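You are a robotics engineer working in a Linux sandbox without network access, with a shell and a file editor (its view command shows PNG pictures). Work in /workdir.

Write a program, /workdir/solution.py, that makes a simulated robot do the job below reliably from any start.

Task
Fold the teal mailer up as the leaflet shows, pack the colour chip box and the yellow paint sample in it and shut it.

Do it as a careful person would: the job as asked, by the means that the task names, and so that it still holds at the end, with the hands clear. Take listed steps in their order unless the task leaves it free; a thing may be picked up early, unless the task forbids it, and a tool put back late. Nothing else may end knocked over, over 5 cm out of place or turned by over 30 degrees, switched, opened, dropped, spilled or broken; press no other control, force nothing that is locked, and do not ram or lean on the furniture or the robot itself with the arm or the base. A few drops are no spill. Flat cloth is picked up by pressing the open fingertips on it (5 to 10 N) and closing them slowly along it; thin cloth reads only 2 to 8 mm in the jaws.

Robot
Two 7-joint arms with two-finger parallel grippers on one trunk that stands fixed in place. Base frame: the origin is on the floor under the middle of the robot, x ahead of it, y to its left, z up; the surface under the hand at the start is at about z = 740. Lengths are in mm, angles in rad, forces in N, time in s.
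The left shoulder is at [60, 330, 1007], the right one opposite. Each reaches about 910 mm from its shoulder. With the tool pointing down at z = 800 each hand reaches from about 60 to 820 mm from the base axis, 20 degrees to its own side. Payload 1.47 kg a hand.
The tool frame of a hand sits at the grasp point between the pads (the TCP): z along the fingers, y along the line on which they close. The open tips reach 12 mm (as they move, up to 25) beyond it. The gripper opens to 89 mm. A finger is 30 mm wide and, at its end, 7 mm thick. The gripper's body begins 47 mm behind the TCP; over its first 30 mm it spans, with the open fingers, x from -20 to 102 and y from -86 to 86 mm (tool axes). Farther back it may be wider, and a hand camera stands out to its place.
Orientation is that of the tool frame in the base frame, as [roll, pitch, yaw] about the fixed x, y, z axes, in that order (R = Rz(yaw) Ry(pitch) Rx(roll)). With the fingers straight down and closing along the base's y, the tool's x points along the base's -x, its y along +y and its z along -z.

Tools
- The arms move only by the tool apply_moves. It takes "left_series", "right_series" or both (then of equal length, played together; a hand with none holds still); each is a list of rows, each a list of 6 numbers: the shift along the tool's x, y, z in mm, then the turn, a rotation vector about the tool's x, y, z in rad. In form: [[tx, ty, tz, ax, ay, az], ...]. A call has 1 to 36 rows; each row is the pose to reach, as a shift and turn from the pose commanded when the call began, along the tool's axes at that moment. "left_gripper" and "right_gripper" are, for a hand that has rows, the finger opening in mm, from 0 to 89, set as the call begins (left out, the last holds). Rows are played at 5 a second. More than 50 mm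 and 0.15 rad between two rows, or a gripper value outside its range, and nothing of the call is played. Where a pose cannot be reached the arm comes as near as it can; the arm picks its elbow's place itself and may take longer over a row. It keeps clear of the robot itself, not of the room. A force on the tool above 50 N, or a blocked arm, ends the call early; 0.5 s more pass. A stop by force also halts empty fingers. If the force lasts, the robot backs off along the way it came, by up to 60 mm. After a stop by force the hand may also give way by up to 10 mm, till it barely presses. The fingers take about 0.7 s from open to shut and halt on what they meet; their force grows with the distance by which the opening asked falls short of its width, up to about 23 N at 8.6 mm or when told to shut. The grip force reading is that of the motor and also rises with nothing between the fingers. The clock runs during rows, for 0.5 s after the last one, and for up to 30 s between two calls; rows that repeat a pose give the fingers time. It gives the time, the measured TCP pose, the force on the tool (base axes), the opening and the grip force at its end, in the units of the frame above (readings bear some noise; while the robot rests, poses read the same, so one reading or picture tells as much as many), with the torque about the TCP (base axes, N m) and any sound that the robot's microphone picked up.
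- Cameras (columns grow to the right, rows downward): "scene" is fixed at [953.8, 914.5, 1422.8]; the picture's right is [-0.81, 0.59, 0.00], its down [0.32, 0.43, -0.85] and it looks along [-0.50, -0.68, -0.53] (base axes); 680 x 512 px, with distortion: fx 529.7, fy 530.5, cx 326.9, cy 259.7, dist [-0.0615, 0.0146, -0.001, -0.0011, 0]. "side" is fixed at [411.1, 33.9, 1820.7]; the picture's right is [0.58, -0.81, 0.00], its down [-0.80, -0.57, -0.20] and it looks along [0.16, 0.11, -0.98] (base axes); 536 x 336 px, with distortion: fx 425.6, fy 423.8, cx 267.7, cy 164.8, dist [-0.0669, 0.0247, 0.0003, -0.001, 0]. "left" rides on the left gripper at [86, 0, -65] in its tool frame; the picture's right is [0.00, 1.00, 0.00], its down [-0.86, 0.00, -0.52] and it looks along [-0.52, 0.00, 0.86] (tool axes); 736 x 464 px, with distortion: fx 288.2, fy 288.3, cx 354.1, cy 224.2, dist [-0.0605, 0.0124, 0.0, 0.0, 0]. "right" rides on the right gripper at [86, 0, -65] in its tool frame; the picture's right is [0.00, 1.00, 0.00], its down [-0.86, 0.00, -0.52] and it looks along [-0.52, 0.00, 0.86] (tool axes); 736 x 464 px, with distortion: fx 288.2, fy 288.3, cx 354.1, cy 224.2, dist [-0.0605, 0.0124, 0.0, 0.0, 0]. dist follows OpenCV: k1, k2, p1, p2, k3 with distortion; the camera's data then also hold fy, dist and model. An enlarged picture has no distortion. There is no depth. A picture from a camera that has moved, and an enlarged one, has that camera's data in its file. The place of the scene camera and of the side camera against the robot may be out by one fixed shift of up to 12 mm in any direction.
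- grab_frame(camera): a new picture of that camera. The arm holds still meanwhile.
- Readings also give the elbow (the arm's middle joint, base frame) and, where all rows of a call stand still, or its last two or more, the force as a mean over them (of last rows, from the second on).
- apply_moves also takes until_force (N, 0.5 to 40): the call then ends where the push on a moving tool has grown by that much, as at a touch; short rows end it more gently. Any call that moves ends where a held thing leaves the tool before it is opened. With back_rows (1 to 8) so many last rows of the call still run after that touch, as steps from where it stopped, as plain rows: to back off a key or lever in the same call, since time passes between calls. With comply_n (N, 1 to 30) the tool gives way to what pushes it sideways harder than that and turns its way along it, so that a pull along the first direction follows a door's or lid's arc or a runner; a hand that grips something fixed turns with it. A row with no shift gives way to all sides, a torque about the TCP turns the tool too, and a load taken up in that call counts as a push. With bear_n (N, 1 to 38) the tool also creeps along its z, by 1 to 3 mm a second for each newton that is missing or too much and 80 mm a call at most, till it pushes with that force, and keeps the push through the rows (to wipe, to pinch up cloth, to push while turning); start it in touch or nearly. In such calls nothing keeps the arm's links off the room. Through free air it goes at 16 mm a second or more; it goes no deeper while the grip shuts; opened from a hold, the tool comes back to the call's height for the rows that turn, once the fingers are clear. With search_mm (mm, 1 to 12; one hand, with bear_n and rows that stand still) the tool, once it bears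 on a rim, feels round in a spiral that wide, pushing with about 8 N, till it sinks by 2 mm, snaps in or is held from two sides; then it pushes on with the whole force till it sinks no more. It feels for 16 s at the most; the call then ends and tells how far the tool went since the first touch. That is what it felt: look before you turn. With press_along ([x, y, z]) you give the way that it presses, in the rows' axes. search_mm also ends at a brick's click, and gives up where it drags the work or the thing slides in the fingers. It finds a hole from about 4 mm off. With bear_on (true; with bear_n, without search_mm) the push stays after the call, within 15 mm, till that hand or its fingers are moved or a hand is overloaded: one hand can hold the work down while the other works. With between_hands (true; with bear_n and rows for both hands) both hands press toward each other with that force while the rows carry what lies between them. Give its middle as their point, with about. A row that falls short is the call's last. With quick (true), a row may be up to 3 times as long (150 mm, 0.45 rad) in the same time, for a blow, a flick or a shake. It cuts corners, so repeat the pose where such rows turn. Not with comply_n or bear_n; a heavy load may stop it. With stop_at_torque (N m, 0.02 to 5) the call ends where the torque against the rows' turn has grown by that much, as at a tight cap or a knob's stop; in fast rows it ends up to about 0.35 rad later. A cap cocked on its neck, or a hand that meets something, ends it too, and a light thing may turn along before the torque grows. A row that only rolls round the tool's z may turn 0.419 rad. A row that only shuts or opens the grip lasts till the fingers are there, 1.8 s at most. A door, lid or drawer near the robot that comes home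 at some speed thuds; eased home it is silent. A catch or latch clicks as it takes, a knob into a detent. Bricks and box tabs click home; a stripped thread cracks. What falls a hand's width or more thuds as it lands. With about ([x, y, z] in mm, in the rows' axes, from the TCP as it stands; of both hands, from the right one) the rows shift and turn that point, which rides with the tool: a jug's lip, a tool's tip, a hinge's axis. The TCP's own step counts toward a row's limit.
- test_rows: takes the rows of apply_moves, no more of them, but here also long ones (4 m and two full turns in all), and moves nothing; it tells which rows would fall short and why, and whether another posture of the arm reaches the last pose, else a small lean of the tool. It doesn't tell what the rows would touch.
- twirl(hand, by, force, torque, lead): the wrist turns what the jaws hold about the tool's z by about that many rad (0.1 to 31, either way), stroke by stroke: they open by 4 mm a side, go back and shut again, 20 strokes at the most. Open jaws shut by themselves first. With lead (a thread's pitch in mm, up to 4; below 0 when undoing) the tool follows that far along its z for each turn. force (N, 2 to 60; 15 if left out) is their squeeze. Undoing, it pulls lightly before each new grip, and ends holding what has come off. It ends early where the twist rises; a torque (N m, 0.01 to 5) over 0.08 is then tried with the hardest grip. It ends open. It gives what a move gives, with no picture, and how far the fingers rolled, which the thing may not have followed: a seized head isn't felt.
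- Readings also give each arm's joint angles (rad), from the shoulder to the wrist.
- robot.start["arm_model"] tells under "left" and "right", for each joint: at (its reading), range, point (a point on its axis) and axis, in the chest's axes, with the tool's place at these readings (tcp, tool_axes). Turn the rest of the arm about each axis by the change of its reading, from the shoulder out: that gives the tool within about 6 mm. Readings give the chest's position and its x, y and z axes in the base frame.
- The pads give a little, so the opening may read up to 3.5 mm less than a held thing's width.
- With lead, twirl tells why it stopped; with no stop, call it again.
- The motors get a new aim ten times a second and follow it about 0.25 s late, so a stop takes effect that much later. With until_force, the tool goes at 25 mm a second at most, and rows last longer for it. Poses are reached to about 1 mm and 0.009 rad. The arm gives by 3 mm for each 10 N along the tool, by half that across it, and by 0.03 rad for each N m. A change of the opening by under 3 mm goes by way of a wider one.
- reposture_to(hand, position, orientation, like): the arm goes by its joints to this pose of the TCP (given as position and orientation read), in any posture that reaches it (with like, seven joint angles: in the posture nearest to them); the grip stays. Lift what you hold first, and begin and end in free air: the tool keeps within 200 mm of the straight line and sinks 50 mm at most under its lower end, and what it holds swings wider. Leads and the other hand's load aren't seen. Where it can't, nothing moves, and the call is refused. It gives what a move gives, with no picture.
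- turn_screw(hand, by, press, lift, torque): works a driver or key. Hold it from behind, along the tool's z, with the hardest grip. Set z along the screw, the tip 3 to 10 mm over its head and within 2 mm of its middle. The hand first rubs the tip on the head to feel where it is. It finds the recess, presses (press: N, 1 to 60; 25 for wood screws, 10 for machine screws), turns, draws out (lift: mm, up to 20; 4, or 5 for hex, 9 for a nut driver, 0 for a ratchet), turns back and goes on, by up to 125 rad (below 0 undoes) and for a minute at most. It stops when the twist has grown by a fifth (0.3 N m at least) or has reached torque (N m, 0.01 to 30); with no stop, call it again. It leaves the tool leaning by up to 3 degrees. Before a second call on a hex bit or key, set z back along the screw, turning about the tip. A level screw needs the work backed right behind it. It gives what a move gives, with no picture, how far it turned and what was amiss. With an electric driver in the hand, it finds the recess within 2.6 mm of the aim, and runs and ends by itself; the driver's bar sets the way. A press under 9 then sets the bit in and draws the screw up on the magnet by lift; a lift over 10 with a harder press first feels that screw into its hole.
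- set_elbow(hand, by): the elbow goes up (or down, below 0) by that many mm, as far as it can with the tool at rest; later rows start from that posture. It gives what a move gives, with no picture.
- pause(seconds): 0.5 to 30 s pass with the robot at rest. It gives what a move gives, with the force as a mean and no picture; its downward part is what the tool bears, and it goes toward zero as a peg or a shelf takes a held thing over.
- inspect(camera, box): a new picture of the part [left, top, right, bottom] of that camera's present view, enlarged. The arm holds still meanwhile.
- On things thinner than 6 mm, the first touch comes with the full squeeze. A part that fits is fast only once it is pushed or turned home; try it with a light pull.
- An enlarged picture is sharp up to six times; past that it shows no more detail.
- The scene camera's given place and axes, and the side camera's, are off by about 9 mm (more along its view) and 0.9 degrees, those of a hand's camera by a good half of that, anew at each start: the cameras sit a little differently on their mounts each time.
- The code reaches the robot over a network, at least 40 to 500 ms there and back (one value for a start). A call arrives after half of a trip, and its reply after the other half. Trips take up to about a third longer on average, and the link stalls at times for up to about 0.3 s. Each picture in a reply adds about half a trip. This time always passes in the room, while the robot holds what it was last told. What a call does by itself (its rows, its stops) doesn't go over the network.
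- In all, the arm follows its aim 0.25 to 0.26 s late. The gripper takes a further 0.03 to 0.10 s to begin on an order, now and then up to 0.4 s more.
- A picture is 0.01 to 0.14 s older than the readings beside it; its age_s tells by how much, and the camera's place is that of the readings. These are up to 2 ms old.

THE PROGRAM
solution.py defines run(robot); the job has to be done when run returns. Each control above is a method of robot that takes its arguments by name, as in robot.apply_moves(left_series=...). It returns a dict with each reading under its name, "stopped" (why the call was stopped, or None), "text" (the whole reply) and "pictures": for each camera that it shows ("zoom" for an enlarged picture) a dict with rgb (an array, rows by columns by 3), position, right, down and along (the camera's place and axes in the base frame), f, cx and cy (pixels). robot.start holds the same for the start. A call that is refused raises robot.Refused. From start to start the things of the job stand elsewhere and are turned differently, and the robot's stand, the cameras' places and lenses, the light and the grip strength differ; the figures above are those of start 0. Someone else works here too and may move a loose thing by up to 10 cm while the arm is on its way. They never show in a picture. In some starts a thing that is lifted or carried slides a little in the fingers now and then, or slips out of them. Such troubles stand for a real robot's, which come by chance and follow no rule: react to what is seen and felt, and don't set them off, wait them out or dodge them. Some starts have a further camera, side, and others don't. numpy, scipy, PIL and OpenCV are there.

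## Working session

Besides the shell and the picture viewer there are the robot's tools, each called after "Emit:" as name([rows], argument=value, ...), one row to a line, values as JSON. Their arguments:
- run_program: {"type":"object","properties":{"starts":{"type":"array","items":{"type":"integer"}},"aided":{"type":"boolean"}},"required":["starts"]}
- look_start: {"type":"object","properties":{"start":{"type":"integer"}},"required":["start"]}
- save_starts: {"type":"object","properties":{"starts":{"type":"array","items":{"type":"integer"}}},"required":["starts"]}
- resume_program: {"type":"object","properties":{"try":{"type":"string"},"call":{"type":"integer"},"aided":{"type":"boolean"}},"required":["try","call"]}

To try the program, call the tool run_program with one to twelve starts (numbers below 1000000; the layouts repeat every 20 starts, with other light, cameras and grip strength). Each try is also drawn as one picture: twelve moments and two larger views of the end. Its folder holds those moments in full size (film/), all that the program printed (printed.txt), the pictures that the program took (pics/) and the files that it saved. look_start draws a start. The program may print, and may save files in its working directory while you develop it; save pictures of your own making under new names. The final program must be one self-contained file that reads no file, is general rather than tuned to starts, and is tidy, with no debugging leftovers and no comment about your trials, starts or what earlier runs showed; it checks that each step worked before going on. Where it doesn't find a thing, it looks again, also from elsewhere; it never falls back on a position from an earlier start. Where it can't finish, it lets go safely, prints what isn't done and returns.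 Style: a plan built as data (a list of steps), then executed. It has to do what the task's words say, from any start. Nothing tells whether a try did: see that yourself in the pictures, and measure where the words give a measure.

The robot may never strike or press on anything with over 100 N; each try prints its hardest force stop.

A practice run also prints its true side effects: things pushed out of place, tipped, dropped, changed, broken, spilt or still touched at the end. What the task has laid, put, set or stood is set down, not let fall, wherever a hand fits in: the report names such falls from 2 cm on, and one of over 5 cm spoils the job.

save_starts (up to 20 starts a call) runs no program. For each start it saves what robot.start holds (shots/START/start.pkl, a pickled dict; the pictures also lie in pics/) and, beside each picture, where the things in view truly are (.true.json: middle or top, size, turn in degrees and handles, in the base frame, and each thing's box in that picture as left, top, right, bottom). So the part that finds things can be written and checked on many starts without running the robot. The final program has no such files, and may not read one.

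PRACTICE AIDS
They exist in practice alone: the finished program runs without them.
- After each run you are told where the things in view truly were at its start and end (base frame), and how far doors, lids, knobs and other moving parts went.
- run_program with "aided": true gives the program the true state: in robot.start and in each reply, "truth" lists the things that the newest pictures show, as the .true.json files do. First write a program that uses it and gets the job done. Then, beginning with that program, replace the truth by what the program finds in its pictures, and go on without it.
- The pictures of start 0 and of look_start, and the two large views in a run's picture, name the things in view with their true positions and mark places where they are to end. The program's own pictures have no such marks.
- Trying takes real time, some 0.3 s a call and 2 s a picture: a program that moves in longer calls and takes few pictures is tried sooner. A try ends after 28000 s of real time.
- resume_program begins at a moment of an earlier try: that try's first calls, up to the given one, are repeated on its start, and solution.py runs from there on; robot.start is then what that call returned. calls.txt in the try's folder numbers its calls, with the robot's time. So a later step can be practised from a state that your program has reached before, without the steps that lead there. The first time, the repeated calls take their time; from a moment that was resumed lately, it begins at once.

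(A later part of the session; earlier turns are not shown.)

```bash
cd /workdir; ls; wc -l dev/*.py
```

```text
dev
pics
runs
shots
solution.py
start0
v
  135 dev/geo.py
  183 dev/lib0.py
   16 dev/ortho.py
   18 dev/sheet.py
  162 dev/st.py
  514 total
```

```bash
cd /workdir; cat dev/lib0.py; cat dev/mk.sh; cat dev/p.sh
```

```text
import numpy as np, pickle, time
from scipy.spatial.transform import Rotation as Ro
np.set_printoptions(precision=1, suppress=True, linewidth=160)
def A(*v): return np.array(v,float)
def unit(v): v=np.asarray(v,float); return v/np.linalg.norm(v)
def rot(axis,deg): return Ro.from_rotvec(unit(axis)*np.radians(deg)).as_matrix()
def pose(R,p):
    T=np.eye(4); T[:3,:3]=R; T[:3,3]=p; return T
def inv(T): return pose(T[:3,:3].T,-T[:3,:3].T@T[:3,3])
def app(T,p): return np.asarray(p,float)@T[:3,:3].T+T[:3,3]
def tipz(w):
    # distance of the finger ends beyond the TCP at opening w
    L=np.hypot(35.465,42.039); y=w/2+26.0-35.0
    return 59.098+np.sqrt(L*L-y*y)+60.9-150.0
def frame(z,x):
    z=unit(z); x=np.asarray(x,float); x=unit(x-z*(x@z)); return np.c_[x,np.cross(z,x),z]
def blend(a,b,s,pt=(0,0,0)):
    rv=Ro.from_matrix(a[:3,:3].T@b[:3,:3]).as_rotvec(); R=a[:3,:3]@Ro.from_rotvec(rv*s).as_matrix()
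    p=app(a,pt)*(1-s)+app(b,pt)*s
    return pose(R,p-R@np.asarray(pt,float))
def dist(a,b):
    return np.linalg.norm(a[:3,3]-b[:3,3]), np.linalg.norm(Ro.from_matrix(a[:3,:3].T@b[:3,:3]).as_rotvec())
class Bot:
    def __init__(s,robot):
        s.seen=set(); s.robot=robot; s.r=robot.start; s.n=0; s.T={}; s.cmd={}; s.truth={}; s.M=np.eye(4); s.cam=robot.start.get('pictures',{}).get('scene')
        if 'left_position' not in s.r:
            s.r=robot.pause(seconds=0.5)
        s.take(s.r)
        for h in ('left','right'): s.cmd[h]=s.T[h].copy()
    def take(s,r):
        if 'left_position' in r:
            s.r=r
            for h in ('left','right'):
                s.T[h]=pose(Ro.from_euler('xyz',r[h+'_orientation']).as_matrix(),r[h+'_position'])
        if r.get('truth'):
            tr=r['truth']; tr=tr['things'] if isinstance(tr,dict) else tr
            s.truth={t['name']:t for t in tr}
        return r
    def F(s,h): return np.array(s.r.get(h+'_mean force',s.r[h+'_force']),float)
    def sync(s,h):
        T=s.T[h].copy(); s.cmd[h]=T
    def rows(s,h,Ts):
        I=inv(s.cmd[h]); out=[]
        for T in Ts:
            D=I@T; out.append([float(x) for x in np.r_[D[:3,3],Ro.from_matrix(D[:3,:3]).as_rotvec()]])
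        return out
    def go(s,left=None,right=None,step=45,turn=0.14,lg=None,rg=None,hold=0,**kw):
        way={h:([w] if isinstance(w,np.ndarray) else list(w)) for h,w in (('left',left),('right',right)) if w is not None}
        for h,g in (('left',lg),('right',rg)):
            if g is not None and h not in way: way[h]=[s.cmd[h]]
        K=max(len(w) for w in way.values())
        for h in way: way[h]=[s.cmd[h]]+way[h]+[way[h][-1]]*(K-len(way[h]))
        ser={h:[] for h in way}
        for k in range(K):
            n=1
            for h in way:
                d,a=dist(way[h][k],way[h][k+1]); n=max(n,int(np.ceil(d/step-1e-6)),int(np.ceil(a/turn-1e-6)))
            for h in way: ser[h]+=[blend(way[h][k],way[h][k+1],(i+1)/n) for i in range(n)]
        for h in way: ser[h]+=[ser[h][-1]]*hold
        N=len(next(iter(ser.values())))
        for i in range(0,N,36):
            args=dict(kw)
            for h in ser: args[h+'_series']=s.rows(h,ser[h][i:i+36])
            if i==0:
                if lg is not None: args['left_gripper']=float(lg)
                if rg is not None: args['right_gripper']=float(rg)
            r=s.take(s.robot.apply_moves(**args))
            for ln in r['text'].split('\n'):
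                if not ln.startswith(('left_','right_','chest','time_s','stopped','truth')) and 'allow a turn' not in ln:
                    if ln[:60] not in s.seen: print('  NOTE:',ln[:200]); s.seen.add(ln[:60])
                    if 'out of reach' in ln: raise SystemExit
            if r['right_elbow'][1]<-415: print('  ELBOW',r['right_elbow'])
            if r['stopped']:
                'changed by as much' in r['stopped'] or print('  STOP:',r['stopped'][:90])
                for h in ser: s.sync(h)
                return r
            for h in ser: s.cmd[h]=ser[h][min(i+35,N-1)].copy()
        return r
    def settle(s,h,n=1):
        want=s.cmd[h].copy()
        for i in range(n):
            s.sync(h); s.go(**{h:want})
    def show(s,tag=''):
        I=inv(s.M); o=f"[{tag}] t={s.r['time_s']}"
        for h in ('left','right'):
            w=s.r[h+'_gripper_width']; tip=app(s.T[h],(0,0,tipz(max(w,0))))
            e=s.T[h][:3,3]-s.cmd[h][:3,3]
            o+=f" | {h[0].upper()} tip{app(I,tip)} e{I[:3,:3]@e} F{I[:3,:3]@s.F(h)} w{w}"
        print(o)
        for k in s.r:
            if k in ('sound','sounds') or 'sound' in k or 'heard' in k: print('   SOUND',s.r[k])
    def angles(s):
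        o=''
        for k,t in s.truth.items():
            if 'now' in t and abs(t['now'])>2: o+=f" {k[12:]}={t['now']:.0f};"
        m=s.truth.get('teal mailer')
        if m: o+=f" BASE {app(inv(s.M),m['centre'])} yaw {m['yaw']} tilt {m['tilt']}"
        print('    ',o)
    def setM(s):
        m=s.truth['teal mailer']; s.M=pose(rot((0,0,1),m['yaw']),A(*m['centre'][:2],740.0))
    def snap(s,cam='scene',at=(0,0,30),rad=170,quiet=False):
        c=s.cams[cam] if hasattr(s,'cams') else s.cam
        d=app(s.M,at)-c['position']; z=d@c['along']
        u=c['cx']+c['f']*(d@c['right'])/z; v=c['cy']+c['f']*(d@c['down'])/z; k=c['f']*rad/z
        H,W=c['rgb'].shape[:2]
        box=[int(max(0,u-k)),int(max(0,v-k*.75)),int(min(W,u+k)),int(min(H,v+k*.75))]
        r=s.take(s.robot.inspect(camera=cam,box=box))
        if not quiet: s.angles()
        return r
    def P(s,p,z=(0,0,-1),x=(0,-1,0),w=0,off=(0,0,0)):
        # tool pose with the point (finger ends + off) at p of the mailer frame
        R=frame(z,x); q=A(0,0,tipz(w))+np.asarray(off,float)
        return s.M@pose(R,np.asarray(p,float)-R@q)
def cs(a): return np.cos(np.radians(a)),np.sin(np.radians(a))
def brief(b,h,tag,part=None,at=(0,0,20)):
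    I=inv(b.M); w=b.r[h+'_gripper_width']; tip=app(b.T[h],(0,0,tipz(max(w,0))))
    o=f"{tag} {app(I,tip)} F{np.round(I[:3,:3]@b.F(h),2).tolist()}"
    if part:
        b.snap(at=at,quiet=True)
        for p in part.split(','):
            t=b.truth.get('teal mailer '+p); o+=f" {p}={t['now'] if t else '?'}"
    print(o)
SH={'left':A(60,330,1007),'right':A(60,-330,1007)}
def tilt_of(z):
    ax=np.cross((0,0,-1),z); n=np.linalg.norm(ax)
    return np.zeros(3) if n<1e-9 else ax/n*np.arctan2(n,-z[2])
def spin_of(h,T):
    x=Ro.from_rotvec(-tilt_of(T[:3,2])).apply(T[:3,0]); d=app(T,(0,0,-250))-SH[h]; a0=np.arctan2(d[1],d[0])
    return a0+(np.arctan2(x[1],x[0])-a0+np.pi)%(2*np.pi)-np.pi
def swing(h,a,b):
    ta,tb=tilt_of(a[:3,2]),tilt_of(b[:3,2]); sa,sb=spin_of(h,a),spin_of(h,b)
    n=int(max(1,np.ceil((abs(sb-sa)+np.linalg.norm(tb-ta))/0.14),np.ceil(np.linalg.norm(a[:3,3]-b[:3,3])/45)))
    out=[]
    for u in np.arange(1,n+1)/n:
        s=sa+(sb-sa)*u; out.append(pose(Ro.from_rotvec(ta+(tb-ta)*u).as_matrix()@frame((0,0,-1),(np.cos(s),np.sin(s),0)),a[:3,3]*(1-u)+b[:3,3]*u))
    return out
def up(T,d):
    T=T.copy(); T[2,3]+=d; return T
def travel(b,h,T,z=900,g=None):
    a=b.cmd[h]; a2=up(a,max(0,z-a[2,3])); T2=up(T,max(0,z-T[2,3]))
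    return b.go(**{h:[a2]+swing(h,a2,T2)+[T],h[0]+'g':g},turn=0.149,step=49)
def touch(b,h,T,n=2.0):
    r=b.go(**{h:T},step=2,until_force=n); b.sync(h); return r
def bear(b,h,n=12,along=(0,0,-1),rows=4):
    T=b.cmd[h]; r=b.go(**{h:[T]*rows},bear_n=n,bear_on=True,press_along=[float(v) for v in T[:3,:3].T@unit(along)]); b.sync(h); return r
def where(b,h,off=(0,0,0)):
    return app(inv(b.M)@b.T[h],A(0,0,tipz(max(0,b.r[h+'_gripper_width'])))+off)
def hold(b,h,T,n=18,k=0.45):
    touch(b,h,up(T,-6)); d=T[:3,3]-SH[h]; d[2]=0
    bear(b,h,n,-k*unit(d)+A(0,0,-1),rows=6)
def fineM(b,z=740.0):
    m=b.truth['teal mailer']; ys=[m['yaw']]
    for k,o in (('front wall',180),('back wall',0),('right outer wall',-90),('left outer wall',90)):
        t=b.truth.get('teal mailer '+k)
        if t: ys.append(m['yaw']+(np.degrees(np.arctan2(t['axis'][1],t['axis'][0]))-o-m['yaw']+180)%360-180)
    b.M=pose(rot((0,0,1),np.mean(ys)),A(*m['centre'][:2],z))
def carry(b,h,name,to,yaw):
    t=b.truth[name]; w=t['size'][1]+25
    def G(p,yw,z): c,s=cs(yw); return pose(frame((0,0,-1),(c,s,0)),A(p[0],p[1],740+z+24.5))
    d=A(*t['centre'])-SH[h]; y0=t['yaw'] if np.dot(cs(t['yaw']),d[:2])>0 else t['yaw']+180
    travel(b,h,G(t['centre'],y0,70),g=w); b.take(b.robot.grab_frame(camera=h)); t=b.truth[name]
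    y0=t['yaw'] if np.dot(cs(t['yaw']),d[:2])>0 else t['yaw']+180
    travel(b,h,G(t['centre'],y0,4),z=830); b.go(**{h[0]+'g':0},hold=4)
    travel(b,h,G(to,yaw,4.5),z=830); b.go(**{h[0]+'g':w},hold=3); b.go(**{h:up(b.cmd[h],120)})
def home(b,h,g=None,z=910):
    s=1 if h=='left' else -1
    T=pose(frame((0,0,-1),(1,0,0)),(540,s*250+40,z))
    travel(b,h,T,z=0,g=g); repost(b,h,T)
def drag(b,h,to,yaw,x,at=(0,20),w=80,n=12):
    M0=b.M.copy(); D=lambda z: b.P((*at,z),x=x,w=w)
    travel(b,h,D(12),g=w,z=960); hold(b,h,D(3),n); b.show('drag from')
    G=inv(M0)@b.T[h]; M1=pose(rot((0,0,1),yaw),A(*to,740)); d,a=dist(M0,M1); N=int(max(d/12,a/0.06))+1
    Ts=[blend(M0,M1,(i+1)/N,(0,40,0))@G for i in range(N)]
    b.go(**{h:Ts},hold=2,bear_n=n); b.M=M1; b.show('drag to'); b.sync(h)
    b.go(**{h:up(b.cmd[h],40)},step=10)
import json,os
def resume(robot,run='020_start9'):
    b=Bot(robot); b.cam=pickle.load(open('/workdir/shots/%s/start.pkl'%run.split('start')[1],'rb'))['pictures']['scene']; return b

def repost(b,h,T):
    d=app(T,(0,0,-270))-SH[h]; j1=np.arctan2(d[1],d[0]); j7=(j1-spin_of(h,T)+np.pi)%(2*np.pi)-np.pi
    r=b.take(b.robot.reposture_to(hand=h,position=T[:3,3].tolist(),orientation=Ro.from_matrix(T[:3,:3]).as_euler('xyz').tolist(),like=[float(j1),0.2,0.0,2.0,0.0,1.0,float(j7)]))
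    b.sync(h); r['stopped'] and print('repost',r['stopped'])
#!/bin/bash
cat /workdir/dev/lib0.py /workdir/dev/st.py > /workdir/solution.py; cat >> /workdir/solution.py
#!/bin/bash
d=$(ls -dt /workdir/runs/* | head -1); echo $d; grep -v -E '^(left_|right_|chest|time_s)' $d/printed.txt | cut -c1-260
```

```bash
cd /workdir; cat dev/st.py
```

```text
OTHER={'left':'right','right':'left'}
def G(h,w): return {h[0]+'g':w}
def state(b,tag,at=(0,0,30),rad=200):
    b.snap(at=at,rad=rad,quiet=True); o=''
    for k in sorted(b.truth):
        t=b.truth[k]
        if 'now' in t and abs(t['now'])>4.5:
            n=k[12:].replace('left ','-').replace('right ','+')
            for a,c in (('outer wall','h1'),('wall top','h2'),('inner wall','h3'),('front ear','fe'),('back ear','be'),('front wall','FW'),('back wall','BW'),('lid wing','wing'),('tuck flap','tuck')): n=n.replace(a,c)
            o+=f" {n}={t['now']:.0f}"
    m=b.truth.get('teal mailer')
    if m: o+=f" @{app(inv(b.M),m['centre'])} y{m['yaw']:.0f} t{m['tilt']}"
    print(tag,o)
def force(b,h): return np.round(b.M[:3,:3].T@b.F(h),1)
def scoop(b,h,sx,lean):
    X=28; o=OTHER[h]; w=45
    L=lambda z: b.P((X,32,z),z=(-lean[0],-lean[1],-1),x=(-lean[0],-lean[1],1),off=(-15,0,0))
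    def S(y,z,w=w,t=6):
        c,s=cs(t); return b.P((X,y,z),z=(0,s,-c),x=(sx,0,0),w=w,off=(0,sx*w/2,0))
    def arc(a,r,w=w,dz=0):
        c,s=cs(a); return S(-51.5-r*c,z0+r*s+dz,w)
    travel(b,h,S(-114,40),g=w,z=960)
    travel(b,o,L(15),g=0); hold(b,o,L(3),25)
    b.go(**{h:S(-114,8)}); touch(b,h,S(-114,-4)); z0=where(b,h,(0,sx*w/2,0))[2]-0.7
    b.go(**{h:[S(-109,z0),arc(0,50),arc(0,50)]+[arc(a,50) for a in range(3,67,3)]}); print('up',force(b,h),force(b,o))
    b.go(**{h:[arc(a,51) for a in (58,50,42,36)]+[arc(32,58),arc(32,66),S(-112,25),S(-112,10)]}); state(b,'scooped')
    b.go(**{h:[arc(a,56,dz=-14) for a in (25,33,41,49,57)]}); w=20
    b.go(**{h:[arc(57,56,w,-14)]*2+[arc(a,56,w,dz) for a,dz in ((66,-16),(75,-19),(84,-22),(90,-25))]},**G(h,w)); print('raised',force(b,h))
    b.go(**{h:wall(b,90,sx,X)},hold=4,**G(h,0)); b.show('pinch')
    b.go(**{o:up(b.cmd[o],90)}); home(b,o)
    return X
def wall(b,a,sx,X,r=31):
    c,s=cs(a); return b.P((X,-51.5-r*c,1.5+r*s),z=(0,c,-s),x=(sx,0,0))
def slide(b,h,to,turn):
    g=inv(b.M)@b.cmd[h]; piv=A(0,40,0); p0=app(b.M,piv); yaw0=np.degrees(np.arctan2(b.M[1,0],b.M[0,0]))
    def at(p,yaw): R=rot((0,0,1),yaw); return pose(R,A(p[0],p[1],740)-R@piv)
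    mid=(460,0); Ms=[at(mid,yaw0)]+[at(mid,yaw0+turn*u) for u in np.linspace(0,1,int(abs(turn)/6)+2)[1:]]+[pose(rot((0,0,1),90),A(*to,740))]
    b.go(**{h:[M@g for M in Ms]},step=20); b.M=Ms[-1]
def overfold_front(b,h,sx,X,top=144):
    b.go(**{h:[wall(b,a,sx,X) for a in np.linspace(90,top,12)]},hold=1); print(force(b,h)); state(b,'over')
    b.go(**{h:[wall(b,a,sx,X) for a in np.linspace(top,85,9)]},hold=1); b.go(**G(h,30),hold=2); b.go(**{h:up(b.cmd[h],70)}); state(b,'front')
def back_wall(b):
    X=35; w=60
    L=lambda z: b.P((122,-20,z),z=(-1.2,0,-1),x=(-1,0,1),off=(-15,0,0),w=50)
    def S(y,z,t):
        c,s=cs(t); return b.P((X,y,z),z=(0,-s,-c),x=(1,0,0),w=w,off=(0,-w/2,0))
    def arc(a,d,t):
        c,s=cs(a); return S(51.5+d*c+1.5*s,1.5+d*s-1.5*c,t)
    travel(b,'right',S(282,60,30),g=w,z=900)
    travel(b,'left',L(15),g=50); hold(b,'left',L(3),22); b.show('hold')
    b.go(right=[S(282,-20,30),S(248,-20,30)],step=15)
    b.go(right=[arc(a,196-min(a,60)/6,30-a/12) for a in range(0,91,6)]); 
    b.go(right=[arc(k,186,22) for k in range(95,146,5)],step=20); print(force(b,'right'),force(b,'left')); state(b,145,(0,0,80))
    b.go(right=[arc(k,186,22) for k in range(142,69,-8)]); b.go(right=up(b.cmd['right'],70)); b.go(left=up(b.cmd['left'],25)); state(b,'back',(0,0,80))
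HAND={1:'left',-1:'right'}
def Wk(b,s,x,y,z,l,w=0,off=(0,0,0)):
    c,sn=cs(l); return b.P((s*x,y,z),z=(-s*sn,0,-c),x=(0,-1,0),w=w,off=off)
def grip_front(b,sh,Wd=78,lean=25,x=38,r=30,back=0):
    c,s=cs(Wd); u=A(0,-c,s); cl,sl=cs(lean); z=-(u*cl+A(sh,0,0)*sl)
    return b.P(A(sh*x,-51.5,1.5)+r*u-back*z,z=z,x=(sh,0,0))
def hold_front(b,sh):
    h=HAND[sh]; travel(b,h,grip_front(b,sh,86,back=60),g=40,z=880)
    b.go(**{h:grip_front(b,sh,86)},step=20); b.go(**G(h,0),hold=4); b.go(**{h:grip_front(b,sh,90)})
def ear(b,s,q,Wd=76,l=55,z=26):
    h=HAND[s]; yh=51.5+z/np.tan(np.radians(Wd))
    E=lambda dx,dy,dz=0: Wk(b,s,82.7+dx,q*(yh+dy+15),z+dz,l)
    b.go(**{h:[E(75,24,25),E(36,24)]},step=30)
    b.go(**{h:[E(*p) for p in ((36,2),(35,-10),(29,-25),(17,-38),(8,-52),(1,-57),(-8,-59),(-16,-57),(-24,-55))]},step=10,hold=1)
    b.go(**{h:[E(-8,-59),E(45,-59),E(75,-59,25)]},step=20); state(b,'ear rest',(s*70,0,30),130)
def roll(b,s,lift=90,dbg=True):
    h=HAND[s]; o=OTHER[h]; w=54; yy=-8; at=(s*80,0,40)
    Af=lambda x,z,l,w=w: Wk(b,s,x,yy,z,l,w,(0,s*w/2,0))
    T0=b.cmd[o].copy()
    def tilt(a): R=rot((0,-s,0),a); p=A(-s*126,0,1.5); return b.M@pose(R,p-R@p)@inv(b.M)@T0
    b.go(**{h:[Af(235,75,55)]},**G(h,w)); b.go(**{o:[tilt(a) for a in np.linspace(2,17,6)]})
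    b.go(**{h:[Af(215,58,55),Af(172,58,55)]},step=20); 
    b.go(**{o:[tilt(a) for a in np.linspace(15,0,8)]}); dbg and state(b,'down',at,150)
    P=[Af(83+102*cs(a)[0],1.5+102*cs(a)[1],np.interp(a,(55,90),(55,45))) for a in range(37,87,7)]
    b.go(**{h:P}); dbg and state(b,'h1',at,150)
    P=[Af(np.interp(g,(0,90),(86,76))-np.interp(g,(0,90),(45,38))*cs(g)[1],60+np.interp(g,(0,90),(45,38))*cs(g)[0]+g/60,np.interp(g,(0,90),(45,25))) for g in range(10,91,10)]
    b.go(**{h:P[:5]}); 
    b.go(**{h:P[5:]}); dbg and state(b,f'g90 {force(b,h)}',at,150)
    for g,l in ((105,20),(120,15),(132,10),(143,6),(153,3),(162,0),(171,0),(180,0)):
        c,sn=cs(g); x=76-38*sn+1.5*c; z=60+38*c+1.5*sn; w=(np.interp(g,(150,180),(89,86))-x)/cs(l)[0]
        b.go(**{h:Af(x,z,l,w)},hold=1,**G(h,w))
        if dbg and g in (143,162,180): state(b,f'g{g} w{w:.0f} {force(b,h)}',at,120)
    b.go(**G(h,0),hold=3); b.show('shut'); state(b,'shut',at,120)
def back_wall(b,top=172):
    X=35; w=60
    def S(y,z,t):
        c,s=cs(t); return b.P((-X,y,z),z=(0,-s,-c),x=(1,0,0),w=w,off=(0,-w/2,0))
    def arc(a,d,t):
        c,s=cs(a); return S(51.5+d*c+1.5*s,1.5+d*s-1.5*c,t)
    travel(b,'right',S(282,60,30),g=w,z=900)
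    b.go(right=[S(282,-20,30),S(248,-20,30)],step=15)
    D=lambda a: np.interp(a,(0,60,120,170),(196,186,180,165))
    b.go(right=[arc(a,D(a),30-min(a,90)/12) for a in range(0,141,6)])
    for a in (152,162,top):
        b.go(right=[arc(k,D(k),22) for k in range(a-10,a+1,5)],step=20); state(b,f"{a} {force(b,'right')}",(0,0,50))
    b.go(right=[arc(k,D(k),22) for k in range(top,75,-8)]); b.go(right=up(b.cmd['right'],60)); state(b,'back',(0,0,80))
def front_push(b,s,top=165):
    h=HAND[s]
    def Fp(a,e):
        c,sn=cs(a); return Wk(b,s,30,-51.5-e*c-1.5*sn-15,1.5+e*sn-1.5*c,15)
    b.go(**{h:[Wk(b,s,30,-128,90,15),Wk(b,s,30,-128,15,15),Wk(b,s,30,-115,15,15),Wk(b,s,30,-95,32,15)]},**G(h,0))
    b.go(**{h:[Fp(a,42) for a in range(90,146,8)]})
    for a in (155,top,top+7):
        b.go(**{h:[Fp(a,42)]},step=5); state(b,f"{a} {force(b,h)}",(0,0,30),150)
    b.go(**{h:[Fp(a,42) for a in range(top,75,-10)]+[Wk(b,s,30,-100,90,15)]}); state(b,'front')

def press_flap(b,s):
    h=HAND[s]; L=lambda z: b.P((s*168,0,z),z=(-s*0.5,0,-1),x=(-s,0,1),off=(-15,0,0),w=60)
    travel(b,h,L(15),g=60); hold(b,h,L(3),22); b.show('hold')
def press_flap(b,s):
    h=HAND[s]; L=lambda z: b.P((s*150,0,z),z=(-s*0.3,0,-1),x=(s,0,0),off=(15,0,0),w=60)
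    L=lambda z: b.P((s*172,0,z),z=(-s*0.25,0,-1),x=(s,0,0),off=(15,0,0),w=60)
    travel(b,h,L(15),g=60); hold(b,h,L(3),24); b.show('hold')
def overfold_front(b,h,sx,X,top=142):
    b.go(**{h:[wall(b,a,sx,X) for a in np.linspace(90,top,12)]},hold=1)
    for d in (6,12,16):
        b.go(**{h:up(wall(b,top,sx,X),-d)},step=3,hold=2); state(b,f"over {d} {force(b,h)} w{b.r[h+'_gripper_width']}")
        if force(b,h)[2]>22: break
    b.go(**{h:[wall(b,a,sx,X) for a in np.linspace(top,88,9)]},hold=1); b.go(**G(h,30),hold=2); b.go(**{h:up(b.cmd[h],60)}); state(b,'front')
def back_wall(b,s=-1):
    X=s*25; h=HAND[s]
    def S(y,z,t,w=60):
        c,sn=cs(t); return b.P((X,y,z),z=(0,-sn,-c),x=(-s,0,0),w=w,off=(0,s*w/2,0))
    def arc(a,d,t,w=60,n=1.5):
        c,sn=cs(a); return S(51.5+d*c+n*sn,1.5+d*sn-n*c,t,w)
    travel(b,h,S(282,60,30),g=60,z=900)
    b.go(**{h:[S(282,-20,30),S(248,-20,30)]},step=15)
    b.go(**{h:[arc(a,196-min(a,60)/6,np.interp(a,(0,90,135),(30,22,45))) for a in range(0,136,6)]})
    b.go(**{h:[arc(135,165,52),arc(135,135,55,n=6)]},step=15); state(b,f'slid {force(b,h)}',(0,0,50))
    b.go(**{h:arc(135,125,50,0,8)},**G(h,0),hold=2)
    b.go(**{h:[arc(136,70,45,0,8),arc(138,48,40,0,7)]},step=15); state(b,f'root {force(b,h)}',(0,0,50))
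    for d in (8,14,20,25):
        b.go(**{h:b.M@pose(np.eye(3),(0,-d*.3,-d))@inv(b.M)@arc(138,48,40,0,7)},step=3,hold=2); state(b,f'press {d} {force(b,h)} {where(b,h)}',(0,0,50))
        if force(b,h)[2]>22: break
    b.go(**{h:[arc(138,48,40,0,7),arc(125,70,50,0,9),arc(110,90,55,0,9),arc(90,110,55,0,12),arc(70,130,55,0,30)]},step=20); state(b,'back',(0,0,80))
def swipe(b,s,q,hx,hy,z,top,l=55,e=38,tag='ear'):
    h=HAND[s]
    E=lambda dx,dy,dz=0: Wk(b,s,hx+3+dx,q*(hy+dy+15),z+dz,l)
    C=lambda a: (e*cs(a)[0],-e*cs(a)[1]-31.5)
    b.go(**{h:[E(75,24,25),E(36,24)]},step=30)
    b.go(**{h:[E(*p) for p in ((36,2),(35,-10),(29,-25),(17,-38),(8,-52),(1,-60),(-8,-63))]+[E(*C(a)) for a in range(120,136,5)]},step=10,hold=1)
    for a in range(145,top+1,10):
        b.go(**{h:[E(*C(a-5)),E(*C(a))]},hold=1); state(b,f'{tag} {a} {force(b,h)}',(s*60,20,z),120)
    b.go(**{h:[E(*C(a)) for a in range(top,99,-15)]+[E(45,-63),E(75,-63,25)]},step=20); state(b,tag+' rest',(s*60,20,z),120)
def swipe(b,s,q,hx,hy,z,top,l=55,e=36,tag='ear'):
    h=HAND[s]
    E=lambda dx,dy,dz=0: Wk(b,s,hx+3+dx,q*(hy+dy+15),z+dz,l)
    C=lambda a: (e*cs(a)[0],-e*cs(a)[1]-31.5)
    b.go(**{h:[E(75,24,25),E(36,24)]},step=30)
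    b.go(**{h:[E(*p) for p in ((36,2),(35,-10),(29,-25),(17,-38),(8,-52),(1,-60),(-8,-63))]+[E(*C(a)) for a in np.linspace(120,top,6)]},step=12,hold=1)
    state(b,f'{tag} {force(b,h)}',(s*60,20,z),120)
    b.go(**{h:[E(*C(a)) for a in np.linspace(top,105,5)]+[E(45,-63),E(75,-63,25)]},step=20)
def ears(b,s,top=163):
    h=HAND[s]
    swipe(b,s,1,79.7,52.5,20,top); swipe(b,s,-1,79.7,51.5,20,top)
    b.go(**{h:[Wk(b,s,120,0,22,55),Wk(b,s,68,0,22,55),Wk(b,s,120,0,22,55),Wk(b,s,165,0,60,55)]},step=15); state(b,'ears',(s*60,20,30),120)
    b.go(**{h:[Wk(b,s,165,105,95,55),Wk(b,s,102,105,95,55)]},step=30)
    b.go(**{h:[Wk(b,s,102,52,95,55),Wk(b,s,102,80,95,55),Wk(b,s,165,80,95,55)]},step=12); state(b,'upright',(s*60,20,30),120)
```

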